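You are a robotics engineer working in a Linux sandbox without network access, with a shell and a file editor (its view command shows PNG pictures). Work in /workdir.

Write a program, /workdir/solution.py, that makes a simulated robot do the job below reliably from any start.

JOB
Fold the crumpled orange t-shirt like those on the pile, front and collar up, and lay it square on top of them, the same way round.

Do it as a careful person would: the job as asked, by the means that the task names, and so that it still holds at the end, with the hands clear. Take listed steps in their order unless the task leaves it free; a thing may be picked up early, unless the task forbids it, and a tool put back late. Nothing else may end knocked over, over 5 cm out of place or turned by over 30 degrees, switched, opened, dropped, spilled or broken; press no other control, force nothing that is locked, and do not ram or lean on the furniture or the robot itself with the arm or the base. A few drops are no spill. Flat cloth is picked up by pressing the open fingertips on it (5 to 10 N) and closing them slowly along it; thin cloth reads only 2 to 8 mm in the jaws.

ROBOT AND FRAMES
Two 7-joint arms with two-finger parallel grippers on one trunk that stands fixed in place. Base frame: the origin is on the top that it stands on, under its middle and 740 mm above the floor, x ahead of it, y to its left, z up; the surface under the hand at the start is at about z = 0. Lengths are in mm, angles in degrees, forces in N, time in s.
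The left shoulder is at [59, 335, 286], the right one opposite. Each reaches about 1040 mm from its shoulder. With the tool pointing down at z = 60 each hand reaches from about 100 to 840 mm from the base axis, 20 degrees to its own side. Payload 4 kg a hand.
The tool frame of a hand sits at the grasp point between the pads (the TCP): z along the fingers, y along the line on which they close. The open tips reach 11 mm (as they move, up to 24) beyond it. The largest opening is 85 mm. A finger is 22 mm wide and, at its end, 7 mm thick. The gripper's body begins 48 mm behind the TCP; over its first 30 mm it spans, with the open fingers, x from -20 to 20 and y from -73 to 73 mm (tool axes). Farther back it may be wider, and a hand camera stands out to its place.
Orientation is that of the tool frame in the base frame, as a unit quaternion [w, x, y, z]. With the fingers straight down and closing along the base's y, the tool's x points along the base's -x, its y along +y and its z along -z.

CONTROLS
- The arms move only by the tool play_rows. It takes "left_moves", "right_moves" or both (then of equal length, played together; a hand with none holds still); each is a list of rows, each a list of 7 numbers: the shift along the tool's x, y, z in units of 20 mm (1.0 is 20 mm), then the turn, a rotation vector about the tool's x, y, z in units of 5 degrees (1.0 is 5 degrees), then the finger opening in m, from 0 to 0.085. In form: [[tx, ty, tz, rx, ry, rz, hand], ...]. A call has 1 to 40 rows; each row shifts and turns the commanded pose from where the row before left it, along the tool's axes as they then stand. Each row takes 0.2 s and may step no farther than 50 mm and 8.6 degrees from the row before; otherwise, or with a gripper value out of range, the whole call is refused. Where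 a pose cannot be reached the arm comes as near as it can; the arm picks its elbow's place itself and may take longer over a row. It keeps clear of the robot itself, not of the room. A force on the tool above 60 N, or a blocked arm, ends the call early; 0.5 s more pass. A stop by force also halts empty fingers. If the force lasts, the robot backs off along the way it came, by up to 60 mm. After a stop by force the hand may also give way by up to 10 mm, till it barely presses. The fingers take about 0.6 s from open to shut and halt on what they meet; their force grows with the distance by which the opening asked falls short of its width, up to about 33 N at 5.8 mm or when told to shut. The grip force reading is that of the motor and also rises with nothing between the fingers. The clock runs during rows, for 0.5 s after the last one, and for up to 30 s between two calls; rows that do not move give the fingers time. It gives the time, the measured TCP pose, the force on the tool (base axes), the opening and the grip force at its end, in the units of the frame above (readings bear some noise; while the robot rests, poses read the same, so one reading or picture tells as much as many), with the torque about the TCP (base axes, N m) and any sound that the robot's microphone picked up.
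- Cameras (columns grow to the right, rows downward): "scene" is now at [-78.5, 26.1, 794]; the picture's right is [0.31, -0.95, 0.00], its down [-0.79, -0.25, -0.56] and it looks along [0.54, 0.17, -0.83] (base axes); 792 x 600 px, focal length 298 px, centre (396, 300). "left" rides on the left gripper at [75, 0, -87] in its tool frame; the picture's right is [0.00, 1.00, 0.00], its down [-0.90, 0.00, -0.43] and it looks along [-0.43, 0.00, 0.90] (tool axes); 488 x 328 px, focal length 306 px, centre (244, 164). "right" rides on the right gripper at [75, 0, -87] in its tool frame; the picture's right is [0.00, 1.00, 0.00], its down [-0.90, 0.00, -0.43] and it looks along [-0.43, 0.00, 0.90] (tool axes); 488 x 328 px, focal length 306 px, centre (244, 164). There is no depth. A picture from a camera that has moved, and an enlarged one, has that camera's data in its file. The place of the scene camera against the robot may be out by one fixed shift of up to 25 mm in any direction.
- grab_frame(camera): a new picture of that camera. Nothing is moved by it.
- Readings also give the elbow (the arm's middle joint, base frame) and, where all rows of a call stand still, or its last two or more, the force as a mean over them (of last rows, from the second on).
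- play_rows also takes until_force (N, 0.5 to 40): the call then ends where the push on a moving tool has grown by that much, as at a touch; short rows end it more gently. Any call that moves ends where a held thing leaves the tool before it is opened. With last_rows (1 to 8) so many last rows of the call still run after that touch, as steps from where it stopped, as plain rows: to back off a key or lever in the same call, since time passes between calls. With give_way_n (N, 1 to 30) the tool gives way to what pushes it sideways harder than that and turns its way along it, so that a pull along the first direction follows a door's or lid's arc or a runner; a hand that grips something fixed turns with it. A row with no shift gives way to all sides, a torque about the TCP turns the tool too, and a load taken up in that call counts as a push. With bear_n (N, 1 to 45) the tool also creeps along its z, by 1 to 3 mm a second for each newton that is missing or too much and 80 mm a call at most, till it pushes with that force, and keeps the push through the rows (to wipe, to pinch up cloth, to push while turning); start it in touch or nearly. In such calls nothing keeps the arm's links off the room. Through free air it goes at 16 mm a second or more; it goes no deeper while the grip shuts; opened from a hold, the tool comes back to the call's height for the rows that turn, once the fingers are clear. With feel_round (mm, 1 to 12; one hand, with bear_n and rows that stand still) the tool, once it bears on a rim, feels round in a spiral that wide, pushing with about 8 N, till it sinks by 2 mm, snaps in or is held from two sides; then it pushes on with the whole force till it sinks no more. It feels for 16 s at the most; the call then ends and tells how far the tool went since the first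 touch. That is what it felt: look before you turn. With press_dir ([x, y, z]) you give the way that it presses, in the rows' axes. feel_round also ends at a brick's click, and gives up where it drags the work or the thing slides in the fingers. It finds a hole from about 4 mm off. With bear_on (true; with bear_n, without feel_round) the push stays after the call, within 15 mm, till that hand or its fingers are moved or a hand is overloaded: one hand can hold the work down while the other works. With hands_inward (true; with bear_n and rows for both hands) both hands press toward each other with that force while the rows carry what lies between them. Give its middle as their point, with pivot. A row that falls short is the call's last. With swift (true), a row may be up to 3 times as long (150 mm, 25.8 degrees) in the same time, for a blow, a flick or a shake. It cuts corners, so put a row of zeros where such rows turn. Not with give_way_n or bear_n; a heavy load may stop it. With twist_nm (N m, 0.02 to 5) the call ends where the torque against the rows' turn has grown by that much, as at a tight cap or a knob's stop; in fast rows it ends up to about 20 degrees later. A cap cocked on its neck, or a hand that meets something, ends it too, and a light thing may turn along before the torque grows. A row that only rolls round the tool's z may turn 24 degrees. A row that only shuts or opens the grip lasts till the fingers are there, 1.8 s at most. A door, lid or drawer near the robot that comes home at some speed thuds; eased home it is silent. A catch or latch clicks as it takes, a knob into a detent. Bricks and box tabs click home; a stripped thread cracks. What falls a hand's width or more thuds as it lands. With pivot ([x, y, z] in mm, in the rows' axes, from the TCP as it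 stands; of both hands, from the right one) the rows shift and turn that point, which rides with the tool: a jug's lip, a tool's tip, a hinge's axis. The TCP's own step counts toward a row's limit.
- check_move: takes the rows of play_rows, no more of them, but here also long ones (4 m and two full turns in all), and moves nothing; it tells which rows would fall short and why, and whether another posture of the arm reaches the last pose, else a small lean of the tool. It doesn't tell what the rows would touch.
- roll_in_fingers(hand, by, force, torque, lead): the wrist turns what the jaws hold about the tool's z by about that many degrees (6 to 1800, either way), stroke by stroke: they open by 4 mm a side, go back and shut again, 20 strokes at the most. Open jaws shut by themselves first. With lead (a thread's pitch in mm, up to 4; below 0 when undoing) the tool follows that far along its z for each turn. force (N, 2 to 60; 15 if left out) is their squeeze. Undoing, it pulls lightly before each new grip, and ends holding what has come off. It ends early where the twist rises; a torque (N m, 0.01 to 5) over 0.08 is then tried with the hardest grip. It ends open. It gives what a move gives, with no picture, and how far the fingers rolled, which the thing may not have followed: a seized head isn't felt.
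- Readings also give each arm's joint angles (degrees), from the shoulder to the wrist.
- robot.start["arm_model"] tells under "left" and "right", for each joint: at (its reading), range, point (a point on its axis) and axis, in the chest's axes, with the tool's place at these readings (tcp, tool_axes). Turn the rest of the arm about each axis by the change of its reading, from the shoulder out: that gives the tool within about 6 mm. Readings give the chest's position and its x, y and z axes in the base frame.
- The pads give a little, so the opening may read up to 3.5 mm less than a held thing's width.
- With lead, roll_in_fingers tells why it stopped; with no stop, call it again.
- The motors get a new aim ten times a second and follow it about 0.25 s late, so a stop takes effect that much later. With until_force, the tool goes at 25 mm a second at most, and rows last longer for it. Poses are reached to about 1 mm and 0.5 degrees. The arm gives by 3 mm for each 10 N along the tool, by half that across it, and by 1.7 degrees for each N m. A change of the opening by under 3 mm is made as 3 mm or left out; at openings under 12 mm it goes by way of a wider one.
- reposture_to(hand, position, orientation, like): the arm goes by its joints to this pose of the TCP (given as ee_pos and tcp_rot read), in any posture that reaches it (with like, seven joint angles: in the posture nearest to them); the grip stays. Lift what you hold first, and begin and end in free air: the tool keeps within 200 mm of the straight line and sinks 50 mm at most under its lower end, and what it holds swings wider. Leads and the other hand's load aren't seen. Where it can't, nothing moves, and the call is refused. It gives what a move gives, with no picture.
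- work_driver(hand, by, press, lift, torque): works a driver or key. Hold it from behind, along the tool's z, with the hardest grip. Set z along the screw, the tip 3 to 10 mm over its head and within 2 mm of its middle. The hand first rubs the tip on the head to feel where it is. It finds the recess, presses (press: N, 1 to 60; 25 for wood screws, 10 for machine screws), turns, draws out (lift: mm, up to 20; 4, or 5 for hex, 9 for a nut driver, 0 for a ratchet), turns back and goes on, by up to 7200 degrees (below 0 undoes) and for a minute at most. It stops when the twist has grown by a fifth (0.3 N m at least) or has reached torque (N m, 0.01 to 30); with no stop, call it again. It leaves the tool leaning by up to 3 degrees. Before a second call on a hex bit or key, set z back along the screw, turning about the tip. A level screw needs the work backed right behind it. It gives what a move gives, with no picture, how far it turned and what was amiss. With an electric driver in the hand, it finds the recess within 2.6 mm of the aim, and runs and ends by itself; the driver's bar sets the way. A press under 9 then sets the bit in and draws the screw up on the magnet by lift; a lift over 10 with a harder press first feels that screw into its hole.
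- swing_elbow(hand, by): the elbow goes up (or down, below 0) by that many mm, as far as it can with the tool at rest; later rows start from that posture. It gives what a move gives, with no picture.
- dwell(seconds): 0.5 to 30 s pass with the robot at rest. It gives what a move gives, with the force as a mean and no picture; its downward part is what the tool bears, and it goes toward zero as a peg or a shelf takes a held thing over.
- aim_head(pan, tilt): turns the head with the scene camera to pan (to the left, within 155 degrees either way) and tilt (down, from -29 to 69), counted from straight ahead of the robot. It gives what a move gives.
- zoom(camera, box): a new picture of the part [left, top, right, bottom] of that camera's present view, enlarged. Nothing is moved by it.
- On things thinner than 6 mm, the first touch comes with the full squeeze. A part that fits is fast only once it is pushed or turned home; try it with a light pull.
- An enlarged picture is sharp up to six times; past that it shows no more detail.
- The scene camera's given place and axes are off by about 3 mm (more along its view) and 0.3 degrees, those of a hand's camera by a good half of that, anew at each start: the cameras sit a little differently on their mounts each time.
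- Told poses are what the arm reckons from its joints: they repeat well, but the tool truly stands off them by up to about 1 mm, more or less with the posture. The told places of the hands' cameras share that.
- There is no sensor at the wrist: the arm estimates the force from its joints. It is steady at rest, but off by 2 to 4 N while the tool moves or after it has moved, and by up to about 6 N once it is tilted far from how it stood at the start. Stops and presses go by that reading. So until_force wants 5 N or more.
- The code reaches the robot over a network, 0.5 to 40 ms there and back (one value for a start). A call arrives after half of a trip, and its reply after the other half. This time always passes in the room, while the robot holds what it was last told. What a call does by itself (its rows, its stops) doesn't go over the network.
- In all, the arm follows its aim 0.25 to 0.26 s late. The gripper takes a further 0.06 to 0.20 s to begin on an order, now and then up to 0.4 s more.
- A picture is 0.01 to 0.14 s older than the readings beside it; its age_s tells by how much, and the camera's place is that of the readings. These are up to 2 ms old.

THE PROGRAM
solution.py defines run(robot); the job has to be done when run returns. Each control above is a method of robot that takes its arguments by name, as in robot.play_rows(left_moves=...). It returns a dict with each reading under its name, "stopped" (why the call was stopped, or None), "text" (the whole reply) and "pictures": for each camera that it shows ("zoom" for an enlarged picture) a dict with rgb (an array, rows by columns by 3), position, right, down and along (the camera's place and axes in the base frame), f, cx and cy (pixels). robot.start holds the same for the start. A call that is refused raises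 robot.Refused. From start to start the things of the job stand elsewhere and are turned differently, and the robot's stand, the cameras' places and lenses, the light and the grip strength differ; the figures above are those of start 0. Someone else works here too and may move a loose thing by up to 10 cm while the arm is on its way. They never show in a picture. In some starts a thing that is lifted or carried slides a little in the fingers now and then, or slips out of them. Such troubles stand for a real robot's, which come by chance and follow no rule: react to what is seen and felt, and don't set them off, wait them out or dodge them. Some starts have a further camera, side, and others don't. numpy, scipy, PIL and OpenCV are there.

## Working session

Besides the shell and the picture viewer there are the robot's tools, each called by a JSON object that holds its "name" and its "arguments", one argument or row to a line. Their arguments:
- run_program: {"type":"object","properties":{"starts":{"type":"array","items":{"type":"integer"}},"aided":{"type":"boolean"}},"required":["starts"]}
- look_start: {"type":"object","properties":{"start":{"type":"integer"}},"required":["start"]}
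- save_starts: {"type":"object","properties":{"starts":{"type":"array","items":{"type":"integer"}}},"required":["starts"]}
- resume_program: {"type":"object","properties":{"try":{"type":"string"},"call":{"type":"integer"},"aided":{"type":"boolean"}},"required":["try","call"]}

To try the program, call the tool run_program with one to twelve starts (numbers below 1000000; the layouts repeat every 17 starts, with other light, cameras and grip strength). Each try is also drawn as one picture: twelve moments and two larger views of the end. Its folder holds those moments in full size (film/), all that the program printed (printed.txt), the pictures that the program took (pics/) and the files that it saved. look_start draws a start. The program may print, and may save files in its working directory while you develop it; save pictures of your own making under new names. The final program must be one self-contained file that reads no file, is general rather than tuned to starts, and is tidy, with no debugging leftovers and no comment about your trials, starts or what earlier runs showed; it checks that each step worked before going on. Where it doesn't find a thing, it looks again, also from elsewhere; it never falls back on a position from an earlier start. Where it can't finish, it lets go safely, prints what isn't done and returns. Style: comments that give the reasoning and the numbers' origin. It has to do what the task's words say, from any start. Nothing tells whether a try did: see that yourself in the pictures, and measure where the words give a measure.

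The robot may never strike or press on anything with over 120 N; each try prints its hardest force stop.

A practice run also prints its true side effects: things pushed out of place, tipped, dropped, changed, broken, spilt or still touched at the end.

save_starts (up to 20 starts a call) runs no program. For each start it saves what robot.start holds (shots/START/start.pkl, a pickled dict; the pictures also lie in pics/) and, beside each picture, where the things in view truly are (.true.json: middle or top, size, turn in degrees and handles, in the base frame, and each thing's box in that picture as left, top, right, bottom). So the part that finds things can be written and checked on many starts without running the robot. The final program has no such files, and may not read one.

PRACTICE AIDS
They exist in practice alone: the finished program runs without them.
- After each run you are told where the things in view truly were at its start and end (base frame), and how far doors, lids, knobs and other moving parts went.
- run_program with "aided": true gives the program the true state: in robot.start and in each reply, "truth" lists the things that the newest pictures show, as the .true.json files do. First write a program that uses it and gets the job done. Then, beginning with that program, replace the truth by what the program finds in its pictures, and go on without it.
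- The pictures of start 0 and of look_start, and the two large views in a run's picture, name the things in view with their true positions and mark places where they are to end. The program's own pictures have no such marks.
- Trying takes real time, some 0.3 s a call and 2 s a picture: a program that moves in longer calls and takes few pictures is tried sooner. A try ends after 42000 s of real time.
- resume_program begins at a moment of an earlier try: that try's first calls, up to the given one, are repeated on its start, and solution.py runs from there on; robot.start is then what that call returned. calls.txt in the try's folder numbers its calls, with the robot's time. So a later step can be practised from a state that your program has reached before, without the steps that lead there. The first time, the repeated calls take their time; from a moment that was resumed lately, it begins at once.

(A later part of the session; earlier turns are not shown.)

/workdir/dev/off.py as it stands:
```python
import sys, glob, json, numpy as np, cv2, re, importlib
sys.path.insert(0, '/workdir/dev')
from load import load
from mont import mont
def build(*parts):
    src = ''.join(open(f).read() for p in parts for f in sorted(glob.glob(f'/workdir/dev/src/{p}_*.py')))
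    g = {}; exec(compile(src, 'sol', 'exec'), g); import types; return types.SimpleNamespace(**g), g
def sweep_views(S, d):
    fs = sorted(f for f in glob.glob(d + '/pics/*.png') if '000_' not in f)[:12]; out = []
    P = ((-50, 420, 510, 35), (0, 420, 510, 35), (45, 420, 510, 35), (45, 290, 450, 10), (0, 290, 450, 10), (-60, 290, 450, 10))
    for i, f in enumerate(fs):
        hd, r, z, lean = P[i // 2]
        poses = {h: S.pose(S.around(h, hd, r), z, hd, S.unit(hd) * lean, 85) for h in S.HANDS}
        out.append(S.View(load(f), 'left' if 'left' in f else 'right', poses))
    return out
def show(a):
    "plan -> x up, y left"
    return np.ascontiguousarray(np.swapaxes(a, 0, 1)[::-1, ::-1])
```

```bash
cd /workdir/dev; cat src/i_*.py; cat dbg.py; cat build.sh
```

```text
# --------------------------------------------------------------------- job
BULGE = 15         # the folded shirt is widest at this height, half its thickness
STEPS = 80         # a shirt takes about ten steps; the rest leaves room to start over several times


class Job:
    """Looks at the shirt, does the step that its state calls for, and looks again."""

    def __init__(self, robot):
        self.hands, self.chance = Hands(robot), np.random.default_rng(0)
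        self.room = self.pile = self.layout = None
        self.expected = None            # points that the shirt should now cover
        self.done = ['drop']            # the strokes since it was last a heap
        self.frame = None               # the frame in which the last one ended
        self.misses = 0                 # steps in a row that went wrong
        self.displaced = np.zeros(2)    # how far the hands have slid the pile from its place

    def survey(self):
        views = self.hands.sweep()
        self.room = self.hands.room = Room(views)
        self.hands.arms.walls = self.room.walls
        shirt, outline = Shirt(views, self.room, 20), self.room.pile_outline()
        if not shirt.found or outline is None:
            raise Trouble('the shirt or the pile was not found')
        self.expected = shirt.outline[::20]
        top = self.hands.height_at(rectangle(outline, 0)[0][:2])
        if top < 10:
            raise Trouble('the pile is not where it was seen')
        self.pile = self.find_pile(outline, top)
        self.layout = Layout(self.room, self.pile)

    def find_pile(self, outline, top):
        """Measure the pile near an outline; look wider if it is not all there."""
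        for scale in (1.3, 2.2, 3):
            middle = outline.mean(0)
            view = self.hands.view(self.hands.look_at(at(middle + scale * (border(outline, 60) - middle), top))[0])
            pile = self.room.measure_pile(view, outline, top)
            if pile:
                self.room.note([view])
                return pile
        raise Trouble('the pile was not found')

    def do(self, name, shirt, options, shape, limit=2 * LIMIT, **how):
        """Do the easiest of some strokes, each given with the frame in which it leaves that shape; False if none will do."""
        found = self.hands.easiest([stroke for stroke, _ in options], limit)
        if not found:
            return False
        stroke, frame = found[1], options[found[0]][1]
        self.expected = shirt.outline[::20]
        self.hands.pinch(shirt, stroke, name == 'heap')
        # Should the cloth slip from here on, it lies anyhow between the two places.
        self.expected = np.r_[self.expected, to_world(frame, shape)]
        self.done = ['drop'] if name == 'heap' else self.done + ['drop']
        self.hands.lead(stroke, **how)
        self.done[-1], self.frame, self.expected = name, frame, to_world(frame, shape)
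        return True

    # Unfolding.  Whatever point a shirt hangs from, its lowest point is a sleeve or a hem corner.  Hung from that,
    # the lowest is the one diagonally opposite.  Held by these two, it shows a third; held by two neighbours,
    # it falls open.

    def drag(self, name, shirt, grips):
        options = [(joined({h: [g]}, put(frame, drag(h))), frame) for g in grips for h, frame in self.layout.drags.items()]
        return self.do(name, shirt, options, DRAGGED, step=42, hang=1)

    def drag_heap(self, shirt):
        spots = grid(*[range(-250, 251, 25)] * 2) + shirt.outline.mean(0)
        spots = self.chance.permutation(spots[look_up(shirt.depth, spots) > min(30, shirt.depth.max() / 3)])[:12]
        heights = 12 + self.pile.top * look_up(filled(self.pile.outline()), spots)
        return self.drag('heap', shirt, [pose(spot, z, a + 90, 2 * unit(a), 60) for spot, z in zip(spots, heights) for a in (0, 90)])

    def drag_tip(self, shirt):
        if self.done[-1] != 'heap':
            return False
        tip = shirt.farthest(self.frame[:2])
        return self.drag('tip', shirt, [grip(tip, shirt.inward(tip) + turn) for turn in (0, -25, 25)])

    def spread(self, shirt):
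        if self.done[-1] == 'tip':
            trailing = shirt.farthest(self.frame[:2])
            tips, span = (trailing, shirt.farthest(trailing)), 380      # slack, so that the free tips hang out
        elif self.done[-1] in ('spread', 'hem') and self.done.count('spread') < 6:
            tips, span = shirt.neighbours(self.frame), CUFFS
        elif self.done[-1] == 'askew' and self.done.count('askew') < 3:
            tips, span = [shirt.cuff(self.frame, side) for side in (1, -1)], CUFFS
        else:
            return False
        frame = self.layout.spread
        lay = put(frame, spread(self.layout.spread_side, span))
        options = [(joined({h: [grip(tip, shirt.inward(tip) + turn)] for h, tip, turn in zip(hands, tips, turns)}, lay), frame)
                   for hands in (HANDS, HANDS[::-1]) for turns in grid(*[(0, -25, 25)] * 2)]
        return self.do('spread', shirt, options, SPREAD, step=32, hang=1, span=span)

    # Laying it flat and face down.  Which face a lay by the hem leaves up depends on which corner the left hand
    # takes.  If the arms would have to cross for that, a second lay turns the shirt over.

    def lay_by_hem(self, shirt, frame, half, side, limit):
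        edges = [-shirt.edge(frame, 1, -1, s * (half - 10)) for _, s in pair(side)]
        stroke = joined(put(frame, take_hem(side, half, edges)), put(self.layout.flat, lay_by_hem(-self.layout.side)))
        return self.do('hem', shirt, [(stroke, self.layout.flat)], FLAT, limit, step=30, hang=1, span=2 * HEM - 24)

    def flatten(self, shirt):
        """If the hem lies open, bring the shirt nearer to lying flat and face down; once it does, begin to fold."""
        hem = shirt.hem()
        if self.done[-1] == 'hem':
            # Held by its true corners, the shirt fits its outline to 4 to 14 mm.  At over 60 it was no hem at all.
            frame, misfit = shirt.fit(BODY, self.frame)
            if misfit > 60:
                return False
            last = self.done[-3:] == ['hem'] * 3
            true = misfit < 17 and not shirt.askew(frame)
            smooth = misfit < 14 if last else misfit < 12 and not shirt.droops(frame)
            if true and smooth and not shirt.shows_print and self.fold_side(shirt, frame, 1, self.pile.body[0] / 2):
                return True
            if last or not true or not hem:
                self.done[-1], self.frame = 'askew', frame
        if not hem or self.done[-1] in ('askew', 'heap'):
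            return False
        corner = self.layout.side if shirt.shows_print else -self.layout.side
        return any(self.lay_by_hem(shirt, *hem, side, limit) for limit in (LIMIT, 2 * LIMIT) for side in (corner, -corner))

    # Folding and stacking.

    def fold_side(self, shirt, frame, side, half_width):
        options = [(put(frame, fold_side(shirt.side_grips(frame, side, h), side, half_width, 8)), frame) for h in HANDS]
        return self.do('side', shirt, options, FLAT, step=25, opening=32, wipe=6)

    def halve(self, shirt, frame, size):
        """Fold the strip in half, after drawing it nearer if that makes the rest easier."""
        side, frame = -self.layout.side, moved(frame, 0, -size[1] / 2)
        distance = min(TOWS, key=lambda d: self.layout.finishing(frame, d))
        if distance and self.done[-2:] != ['tow'] * 2:
            stroke = put(frame, tow(side, size[0] / 2 - 20, distance))
            return self.do('tow', shirt, [(stroke, moved(frame, 0, -distance))], STRIP, step=25)
        # The shoulders slope back to the side folds, so the fingers keep well inside of these.
        xs = {s: s * (shirt.edge(frame, 0, s, size[1] - THICK + SPARE) - 26) for s in (1, -1)}
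        spots = {s: (x, shirt.edge(frame, 1, 1, x)) for s, x in xs.items()}
        return self.do('half', shirt, [(put(frame, fold_in_half(side, spots)), frame)], PACKET, step=32, wipe=THICK - SPARE - 4)

    def slide_pile(self, shift):
        before = self.pile
        self.hands.push(before, shift)
        self.pile = Pile(moved(before.frame, *shift), before.size, before.top)
        try:
            self.pile = self.find_pile(self.pile.outline(), before.top)
        finally:
            self.displaced += self.pile.frame[:2] - before.frame[:2]

    def stack(self, shirt, frame, size):
        side, half_span = self.layout.side, size[0] / 2 - 22
        self.pile = self.find_pile(self.pile.outline(), self.pile.top)
        shift = self.layout.pile_place(self.pile, side)[1]
        if shift.any():
            self.slide_pile(shift)
        stroke = joined(put(frame, take_packet(side, half_span, size[1])),
                        put(self.pile.frame, lay_packet(side, half_span, size[1], self.pile.top)))
        return self.do('stack', shirt, [(stroke, self.pile.frame)], self.pile.local(60),
                       step=22, hang=3, span=2 * half_span + 4, opening=FOLD - 6, wipe=0)

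    def fold(self, shirt):
        """Do the next fold if the shirt lies as the last one should have left it."""
        if self.done[-1] not in ('side', 'tow', 'half'):
            return False
        width, long = self.pile.body
        frame, size, stray = shirt.squared(self.frame[2])
        if stray < 20 and abs(size[0] - width) < 24:
            if self.done[-1] == 'half':
                frame = moved(frame, 0, 0, 180)
                return shirt.faces_up(frame) and abs(size[1] - long) < 18 and self.stack(shirt, frame, size)
            return abs(size[1] - NECK[1]) < 24 and self.halve(shirt, frame, size)
        frame, misfit = shirt.fit(BODY[BODY[:, 0] < 60], self.frame)
        off = np.array([shirt.edge(frame, 0, 1, y) for y in range(30, 370, 30)]) - width / 2
        # The second fold makes up half of the first one's error: both the width and the collar's place count.
        return misfit < 16 and abs(off).max() < 18 and self.fold_side(shirt, frame, -1, width / 2 - np.median(off) / 2)

    def neat(self, shirt):
        """Whether the shirt lies square on the pile, print up and the right way round."""
        pile = self.pile
        frame, size, stray = shirt.squared(pile.frame[2])
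        corners = to_local(pile.frame, to_world(frame, box(size[0] / 2, -size[1] / 2, size[1] / 2)))
        beside = self.room.foreign(shirt.views[:1], pile.top)[0] & (shirt.depth > -60)
        return (shirt.faces_up(frame) and stray < 15 and not beside.any()
                and abs(size - pile.size + (0, 8)).max() < 22 and abs(corners - pile.local()).max() < 23)

    def step(self):
        """One look and one stroke; tells whether the shirt lies neatly on the pile."""
        if not self.layout:
            self.survey()
        stacked = self.done[-1] == 'stack'
        shirt = self.hands.find_shirt(self.expected, {'half': BULGE, 'stack': self.pile.top + BULGE}.get(self.done[-1], 4))
        if stacked and self.neat(shirt):
            return True
        if self.layout.outdated():
            with suppress(Trouble):                # the shirt may hide part of it
                self.pile = self.find_pile(self.pile.outline(), self.pile.top)
            self.layout = Layout(self.room, self.pile)
        actions = self.fold, self.flatten, self.spread, self.drag_tip, self.drag_heap
        if not any(action(shirt) for action in actions[-1 if self.misses > 2 else 0:]):
            raise Trouble('the shirt lies out of reach')
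        return False

    def recover(self):
        """After trouble: a shirt that still hangs from one hand is drawn down onto the table; then all is let go."""
        held = self.hands.held()
        if len(held) == 1 and self.hands.arms.pose[held[0]][2] > CLEAR:
            frame = self.layout.drags[held[0]]
            self.expected = np.r_[self.expected, to_world(frame, DRAGGED)]
            with suppress(Trouble):                # failing that, it is set down where it is
                self.hands.lead_alone(held[0], put(frame, drag(held[0])))
                self.done, self.frame, self.expected = ['heap'], frame, to_world(frame, DRAGGED)
        self.hands.let_go()

    def restore_pile(self, stacked):
        """Slide the pile back to its place.  With the shirt on top, that shows how far it went."""
        def middle():
            shirt = self.hands.find_shirt(to_world(self.pile.frame, self.pile.local(60)), self.pile.top + BULGE)
            return shirt.squared(self.pile.frame[2])[0]

        for _ in range(3):
            if length(self.displaced) < 25:
                return True
            back = turned(-self.displaced, -self.pile.frame[2])
            back *= abs(back) == abs(back).max()
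            try:
                if not stacked:
                    self.slide_pile(back)
                    continue
                before = middle()
                self.hands.push(self.pile, back)
                self.pile.frame = moved(self.pile.frame, *back)
                went = middle() - before
                self.pile.frame = moved(self.pile.frame, *-back) + went
                self.displaced += went[:2]
            except Trouble as trouble:
                print('While sliding the pile back:', trouble)
                self.hands.let_go()
        return length(self.displaced) < 25


def run(robot):
    job, stacked = Job(robot), False
    for _ in range(STEPS):
        try:
            stacked, job.misses = job.step(), 0
        except Trouble as trouble:
            print('Trying again:', trouble)
            job.misses += 1
            job.recover()
        if stacked or job.misses > 8:
            break
    if not job.restore_pile(stacked):
        print('Not done: the pile is not back in its place.')
    if not stacked:
        print('Not done: the shirt does not lie folded and square on the pile.')

# ---- dev only
import builtins, time, pickle, zlib, base64, inspect
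_log = open('log.txt', 'w'); _t0 = time.time(); _c = [time.process_time(), 0]
def print(*a, **k): builtins.print(*a, file=_log, flush=True)
np.set_printoptions(precision=0, suppress=True, linewidth=200)
class Spy:
    def __init__(s, r): s.r = r; s.start = r.start; s.Refused = r.Refused; s.last = {}
    def __getattr__(s, n):
        def f(**k):
            cpu = time.process_time() - _c[0]
            try: r = getattr(s.r, n)(**k); _c[1] += 1
            except s.Refused as e: _c[1] += 1; print('REFUSED', n, k.get('hand'), str(e)[:300]); raise
            if n in ('grab_frame', 'zoom'):
                T = r.get('truth', []) or []
                t = [t for t in T if t['name'] == 'small t-shirt']
                print(f"#{_c[1]} pic {k['camera']} cpu{cpu:.1f}", *([] if not t else ['own', np.array(t[0]['own_corners'], int).tolist(), 'neck', t[0]['neck'], 'open', t[0]['lies_open'], 'top', t[0]['top_z'], 'corners', np.array(t[0]['corners'], int).tolist()]))
                for t in T:
                    key = t['name'] + str(t['centre'][2] > 20)
                    if t['name'] != 'small t-shirt' and (key not in s.last or length(np.subtract(s.last[key], t['centre'])) > 2):
                        s.last[key] = t['centre']; print('   thing', {a: b for a, b in t.items() if a != 'box'})
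            elif 't' in r:
                rows = len(k.get('left_moves') or k.get('right_moves') or [])
                who = [x.function for x in inspect.stack(0)[1:6] if x.function not in ('play', 'move', 'travel', '<lambda>')][0]
                print(f"#{_c[1]} [{time.time()-_t0:.0f}s t={r['t']} cpu{cpu:.1f}] {who}{rows} {(r['stopped'] or '')[:120]}", ' | '.join(
                    f"{[round(x) for x in r[h+'_ee_pos']]} F{[round(x) for x in r[h+'_contact_force']]} o{r[h+'_opening']} g{round(r[h+'_finger_force'])} q{[round(x) for x in r.get(h+'_joint angles',[])]}" for h in HANDS).replace(', ', ','))
            _c[0] = time.process_time()
            return r
        return f
def _dump(job):
    R = job.room
    d = dict(job={k: v for k, v in vars(job).items() if k not in ('hands', 'room', 'pile', 'layout')}, pile=vars(job.pile), pose=job.hands.arms.pose,
             layout={k: v for k, v in vars(job.layout).items() if k not in ('room', 'pile')}, room={k: getattr(R, k) for k in ('corners', 'walls', 'things', 'blind')})
    open(f'state_{_c[1]}.txt', 'w').write(base64.b64encode(zlib.compress(pickle.dumps(d))).decode())
def _restore(job, text):
    d = pickle.loads(zlib.decompress(base64.b64decode(text))); vars(job).update(d['job'])
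    R = job.room = job.hands.room = object.__new__(Room); vars(R).update(d['room']); R.top = filled(R.corners); R.to_edge = distance_to(~R.top) - distance_to(R.top)
    R.outlines = [cv2.convexHull(o.astype(np.float32))[:, 0].astype(float) for o in outlines(R.things, 2500)]
    R.to_things = distance_to(np.any([R.blind] + [filled(o) for o in R.outlines], 0)); job.hands.arms.walls = R.walls
    d['pile'].pop('body', 0); job.pile = Pile(**d['pile']); L = job.layout = object.__new__(Layout); vars(L).update(d['layout'], room=R, pile=job.pile)
_step = Job.step
CAP = 600
class Capped(Exception): pass
def _logged_step(job):
    if job.hands.arms.reading['t'] - _T0[0] > CAP: raise Capped
    if not job.layout: job.survey()
    _dump(job); print(f'== step after call {_c[1]}', 'things', [(o.mean(0), round(area(o) / 100)) for o in job.room.outlines], job.done[-3:]); return _step(job)
Job.step = _logged_step
_survey = Job.survey; _T0 = [0]
def _logged_survey(job):
    if 'STATE' in globals(): _c[1] = STATE_CALL; _T0[0] = job.hands.arms.reading['t']; return _restore(job, STATE)
    _survey(job); print('pile', vars(job.pile))
Job.survey = _logged_survey
_layout = Layout.__init__
def _logged_layout(L, *a):
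    _layout(L, *a); print('layout', {k: v for k, v in vars(L).items() if k not in ('room', 'pile')})
Layout.__init__ = _logged_layout
_do = Job.do
def _logged_do(self, name, shirt, options, shape, *a, **k):
    print(f"-- do ['{name}'] t={self.hands.arms.reading['t']} rating", round(min(rate(self.room, o)[0] for o, _ in options), 1))
    r = _do(self, name, shirt, options, shape, *a, **k)
    if not r: print('   (too hard)')
    return r
Job.do = _logged_do
def _tell(cls, name):
    f = getattr(cls, name)
    def g(self, *a, **k):
        r = f(self, *a, **k); print('  ', name, vars(r) if isinstance(r, Pile) else np.round(r, 1) if isinstance(r, float) else [np.round(x) for x in r] if isinstance(r, tuple) else r, *(['print'] if getattr(self, 'shows_print', 0) else [])); return r
    g.__wrapped__ = f; setattr(cls, name, g)
for _n in ('hem', 'fit', 'squared', 'faces_up', 'askew', 'droops'): _tell(Shirt, _n)
_tell(Job, 'neat'); _tell(Job, 'find_pile'); _tell(Hands, 'height_at'); _tell(Job, 'restore_pile')
_aim = Hands.aim
def _logged_aim(self, hand, grip, shirt):
    g = _aim(self, hand, grip, shirt); print('   aim', hand, g, 'moved', round(dot(g[:2] - grip[:2], inward_of(grip)[0]))); return g
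Hands.aim = _logged_aim
_find = Hands.find_shirt
def _logged_find(self, points, height):
    n = _c[1]; s = _find(self, points, height)
    open(f'shirt_{_c[1]}.txt', 'w').write(' '.join(f'{x:.0f}' for x in s.outline[::2].ravel()))
    if height > 10:
        fr = s.squared.__wrapped__(s, 0)[0]; print('   print area', len(s.print) * 4, 'at', to_local(fr, s.print).mean(0) if len(s.print) else '', 'views', len(s.views))
        for h in HANDS:
            v = self.view(h); sl = (at(s.outline, height) - v.eye) @ v.axes.T; uv = v.centre + v.focal * sl[:, :2] / sl[:, 2:]
            b = np.clip(np.r_[uv.min(0) - 25, uv.max(0) + 25], 0, (488, 328, 488, 328))
            if b[2] - b[0] > 40 and b[3] - b[1] > 40: self.robot.zoom(camera=h, box=[int(x) for x in b])
    return s
Hands.find_shirt = _logged_find
_run = run
def run(robot):
    global FOLD
    FOLD = (42, 56)[int(robot.start['pictures']['left']['rgb'].sum()) % 2]; print('FOLD', FOLD)
    try: _run(Spy(robot))
    except Capped: print('capped')
    except Exception:
        import traceback; print(traceback.format_exc()); raise
#!/bin/bash
# build.sh [try call [patch.py]]
cd /workdir; cat dev/src/*_*.py > solution.py
[ -n "$3" ] && cat $3 >> solution.py
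cat dev/dbg.py >> solution.py
[ -n "$2" ] && echo "STATE_CALL = $2; STATE = '$(cat runs/$1/state_$2.txt)'" >> solution.py
python3 -m py_compile solution.py && wc -l solution.py
```

```bash
cd /workdir/dev; cat sub.py; echo ----; cat t15.py; echo ----; cat t8.py; echo ---; cat t8all.sh; echo ---; cat sum2.sh; ls ../runs | tail -30
```

```text
def sub(f, *pairs):
    f = '/workdir/dev/' + f; s = open(f).read()
    for a, b in zip(pairs[::2], pairs[1::2]):
        assert s.count(a) == 1, (f, a, s.count(a)); s = s.replace(a, b)
    open(f, 'w').write(s)
def cut(f, a, b, new):
    f = '/workdir/dev/' + f; s = open(f).read(); assert s.count(a) == 1, (f, a, s.count(a))
    i = s.index(a); j = s.index(b, i + 1) if b else len(s); open(f, 'w').write(s[:i] + new + s[j:])
----
from off import *
from why import why
S, g = build('[a-i]'); np.set_printoptions(precision=0, suppress=True, linewidth=250)
for k, fr in ((0, (655, 484, 46)),):
    R = S.Room(sweep_views(S, f'keep/{k}')); P = S.Pile(np.array(fr, float), np.array([188., 228]), 42); L = S.Layout(R, P); print(k, L.flat, L.spread)
    for dx, turn in ((0, 0), (0, 15), (30, 15), (60, 20), (60, 30), (90, 40)):
      for d in range(60, 181, 30):
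        half, size = P.body[0] / 2, P.body[1]; t = S.moved(L.flat, dx, -d, turn)
        carry = S.joined(S.put(S.moved(t, 0, size / 2 - S.OVERHANG, 180), S.take_packet(L.side, half - 22, size)), L.onto_pile(L.side, P.frame))
        r, st = S.rate(R, S.put(t, S.fold_in_half(-L.side, {s: (s * (half - 26), 420) for s in (1, -1)})))
        print(dx, turn, d, 'half', round(r, 1), [S.wrap(st[h][:, 3] - S.heading(h, st[h])) for h in S.HANDS], 'stack', round(S.rate(R, carry)[0], 1), 'tow', S.rate(R, S.put(L.flat, S.tow(-L.side, half - 20, d)))[0].round(1), 'cramp', R.cramp(S.to_world(t, S.STRIP)).round(1))
----
"""whole program on a kinematic robot with scripted silhouettes"""
from off import *
from fake import Fake
import time, inspect, os
from why import why
S, g = build('[a-i]'); np.set_printoptions(precision=0, suppress=True, linewidth=250)
k = int(sys.argv[1]); faceup = len(sys.argv) > 2
fr = {0: (655, 484, 46), 14: (619, 448, 46), 2: (129, -555, -89), 9: (79, -505, -89)}[k]
V = sweep_views(S, f'keep/{k}'); R = S.Room(V)
W = dict(pile=np.array(fr, float), shirt=S.Shirt(V, R, 20).outline, pr=None, z=4)
PR = np.array([(-35, -90), (35, -90), (0, -10)], float)
def hook(pic):
    im = np.full((328, 488, 3), (150, 140, 125), 'u1')
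    rays = S.at(np.moveaxis(np.indices((328, 488))[::-1], 0, -1) - (243.5, 163.5), 306) @ np.array([pic['right'], pic['down'], pic['along']])
    def draw(poly, z, c):
        xy = pic['position'][:2] - rays[..., :2] * (pic['position'][2] - z) / np.minimum(rays[..., 2:], -1)
        im[S.look_up(S.filled(poly), xy)] = c
    if k in (2, 9): draw(max(R.outlines, key=S.area), 20, (110, 130, 145))
    draw(S.to_world(W['pile'], S.box(92, -110, 110)), 38, (50, 90, 50)); draw(S.to_world(W['pile'], PR), 42, (200, 200, 200))
    draw(W['shirt'], W['z'], (170, 110, 40))
    if W['pr'] is not None: draw(W['pr'], W['z'], (200, 200, 200))
    return im
robot = Fake(k, R.walls); robot.hook = hook
sweep = S.Hands.sweep
def sw(self): sweep(self); return V
S.Hands.sweep = sw
FULL = np.r_[S.HALF_OUTLINE, S.HALF_OUTLINE[-2:0:-1] * (-1, 1)]
do = S.Job.do; rate = g['rate']; plan = S.Arms.plan; worst = []
def pl(self, *a, **kw):
    r = plan(self, *a, **kw); worst.append(round(float(r[1]), 1))
    if r[1] > float(os.environ.get('WHY', 999)) and (len(worst) < 2 or abs(worst[-2] - worst[-1]) > 1): print('   WHY', inspect.stack()[2].function, worst[-1], why(S, {h: r[0].get(h, self.pose[h]) for h in S.HANDS}, self.walls))
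    return r
S.Arms.plan = pl
def notes():
    N = robot.notes; out = ''
    if N:
        for i, n in ((1, 'wall'), (2, 'arm'), (3, 'lim')): m = min(N, key=lambda x: x[i]); out += f' {n} {m[i]:.0f}({m[0]}{m[4] if i == 3 else ""})'
        out += f' err {max(n[5] for n in N):.0f} repost {robot.repost}'
    N.clear(); robot.repost = 0; return out
def pf(job, name, shirt, options, shape, *a, **kw):
    global faceup
    L = job.layout; t = robot.r['t']; c = time.process_time(); print('   look', worst, notes()); worst.clear()
    rs = [rate(job.room, o)[0] for o, _ in options]
    ok = do(job, name, shirt, options, shape, *a, **kw)
    print(name, ok, 'rating', round(min(rs), 1), 'plans', worst, 't', t, '->', robot.r['t'], 'cpu', round(time.process_time() - c, 1), notes()); worst.clear()
    if not ok: return ok
    W['pr'] = None
    if name in ('heap', 'tip'):
        n = 290 if name == 'heap' else 470
        W['shirt'] = S.to_world(job.frame, np.array([(0, -20), (70, 120), (80, n - 70), (-50, n), (-80, n - 150), (-50, 80)]))
    elif name == 'spread':
        W['shirt'] = S.to_world(L.spread, np.array([(-205, -15), (0, 50), (205, -15), (110, 220), (135, 250), (110, 330), (10, 290), (-170, 130)] if kw['span'] == 380 else [(-235, -10), (235, -10), (230, 60), (160, 70), (160, 325), (-160, 320), (-160, 70), (-230, 60)]))
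    elif name in ('hem', 'turn'):
        st = options[0][0]; new = L.flat
        if name == 'turn':
            hh = min(S.HANDS, key=lambda h: S.to_local(W['f'], st[h][0][:2])[1]); new = S.sideways(L.spread, np.sign(S.to_local(L.spread, st[hh][-1][:2])[0]))
        if 'f' in W and S.to_local(W['f'], st['left'][0][:2])[0] * S.to_local(new, st['left'][-1][:2])[0] < 0: faceup = not faceup
        W['shirt'] = S.to_world(new, FULL); W['f'] = new
        if faceup: W['pr'] = S.to_world(new, PR + (0, 330))
    elif name == 'side':
        loc = S.to_local(job.frame, S.border(W['shirt'], 5)); s = 1 if loc[:, 0].max() > 120 else -1; loc[:, 0] = s * np.minimum(s * loc[:, 0], 92); W['shirt'] = S.to_world(job.frame, loc)
    elif name == 'tow': W['shirt'] = W['shirt'] + (options[0][0]['left'][1] - options[0][0]['left'][0])[:2]
    elif name == 'half': W['shirt'] = S.to_world(job.frame, S.box(92, -50, 168)); W['pr'] = S.to_world(S.moved(job.frame, 0, 59, 180), PR); W['z'] = 8
    elif name == 'stack':
        W['shirt'] = S.to_world(W['pile'], S.box(94, -112, 112)); W['pr'] = S.to_world(W['pile'], PR); W['z'] = 50
    return ok
S.Job.do = pf
push = S.Hands.push
def pu(self, pile, shift):
    push(self, pile, shift); print('push', shift, worst, robot.r['t'], notes()); worst.clear(); d = S.turned(shift, W['pile'][2]); W['pile'][:2] += d
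    if W['z'] > 30: W['shirt'] = W['shirt'] + d; W['pr'] = W['pr'] + d
S.Hands.push = pu
lay = S.Layout.__init__
def ly(L, *a): lay(L, *a); print(vars(L.pile), {k: v for k, v in vars(L).items() if k not in ('room', 'pile')})
S.Layout.__init__ = ly
g['STEPS'] = int(os.environ.get('N', 14)); mp = S.Room.measure_pile; ims = []
def m2(self, view, near, top):
    r = mp(self, view, near, top)
    if r is None and os.environ.get('PIC'): ims.append((view.colour * (.4 + .6 * view.valid[..., None])).astype('u1')[..., ::-1]); print(view.eye, top); mont(ims, 'm.png', 3, 488, 328)
    return r
S.Room.measure_pile = m2
S.run(robot); print('end', robot.r['t'], time.process_time(), W['pile'], notes())
---
(for a in "0 u" "2 u" "9 u" "14"; do python3 t8.py $a > /tmp/t8_${a% *}.txt 2>&1 & done; wait); for k in 0 2 9 14; do echo "## $k"; sed 's/np.float64//g; s/array//g' /tmp/t8_$k.txt | cut -c1-260; done
---
#!/bin/bash
# one line per try: the steps done
for d in /workdir/runs/$1_start*; do echo -n "${d##*/}: "; grep -E "^-- do|too hard|Trying|Not done|capped|neat|Traceback|While|while" $d/log.txt | sed -E "s/^-- do \['([a-z]*)'\] t=([0-9]*).* rating ([0-9.]*)/\1(\3)/; s/ *\(too hard\)/X/; s/Trying again: (.{0,40}).*/[\1]/; s/^ *//" | tr '\n' ' '; echo; done
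023_start3
023_start6
023_start7
023_start8
023_start9
024_start0
025_start12
025_start17
025_start18
025_start20
025_start23
025_start24
025_start31
025_start32
025_start4
025_start70
025_start77
025_start79
026_start12
026_start18
026_start20
026_start22
026_start24
026_start25
026_start27
026_start31
026_start32
026_start4
026_start70
026_start77
```

```bash
cd /workdir/runs; ls 026* | head -50; for s in 18 24 27 31 4 22; do f=$(ls -d 026*_$s 2>/dev/null || ls -d 026/*$s); echo "=== $f"; done
```

```text
026_start12:
calls.txt
film
film.png
log.txt
pics
printed.txt
shirt_110.txt
shirt_126.txt
shirt_139.txt
shirt_151.txt
shirt_163.txt
shirt_177.txt
shirt_190.txt
shirt_217.txt
shirt_232.txt
shirt_242.txt
shirt_256.txt
shirt_270.txt
shirt_33.txt
shirt_46.txt
shirt_58.txt
shirt_68.txt
shirt_81.txt
shirt_94.txt
solution.py
state_105.txt
state_121.txt
state_135.txt
state_149.txt
state_161.txt
state_174.txt
state_187.txt
state_212.txt
state_229.txt
state_240.txt
state_254.txt
state_267.txt
state_31.txt
state_40.txt
state_54.txt
state_66.txt
state_79.txt
state_91.txt

026_start18:
calls.txt
film
film.png
log.txt
=== 
=== 
=== 
=== 
=== 
=== ls: cannot access '026/*18': No such file or directory
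ls: cannot access '026/*24': No such file or directory
ls: cannot access '026/*27': No such file or directory
ls: cannot access '026/*31': No such file or directory
ls: cannot access '026/*4': No such file or directory
ls: cannot access '026/*22': No such file or directory
```

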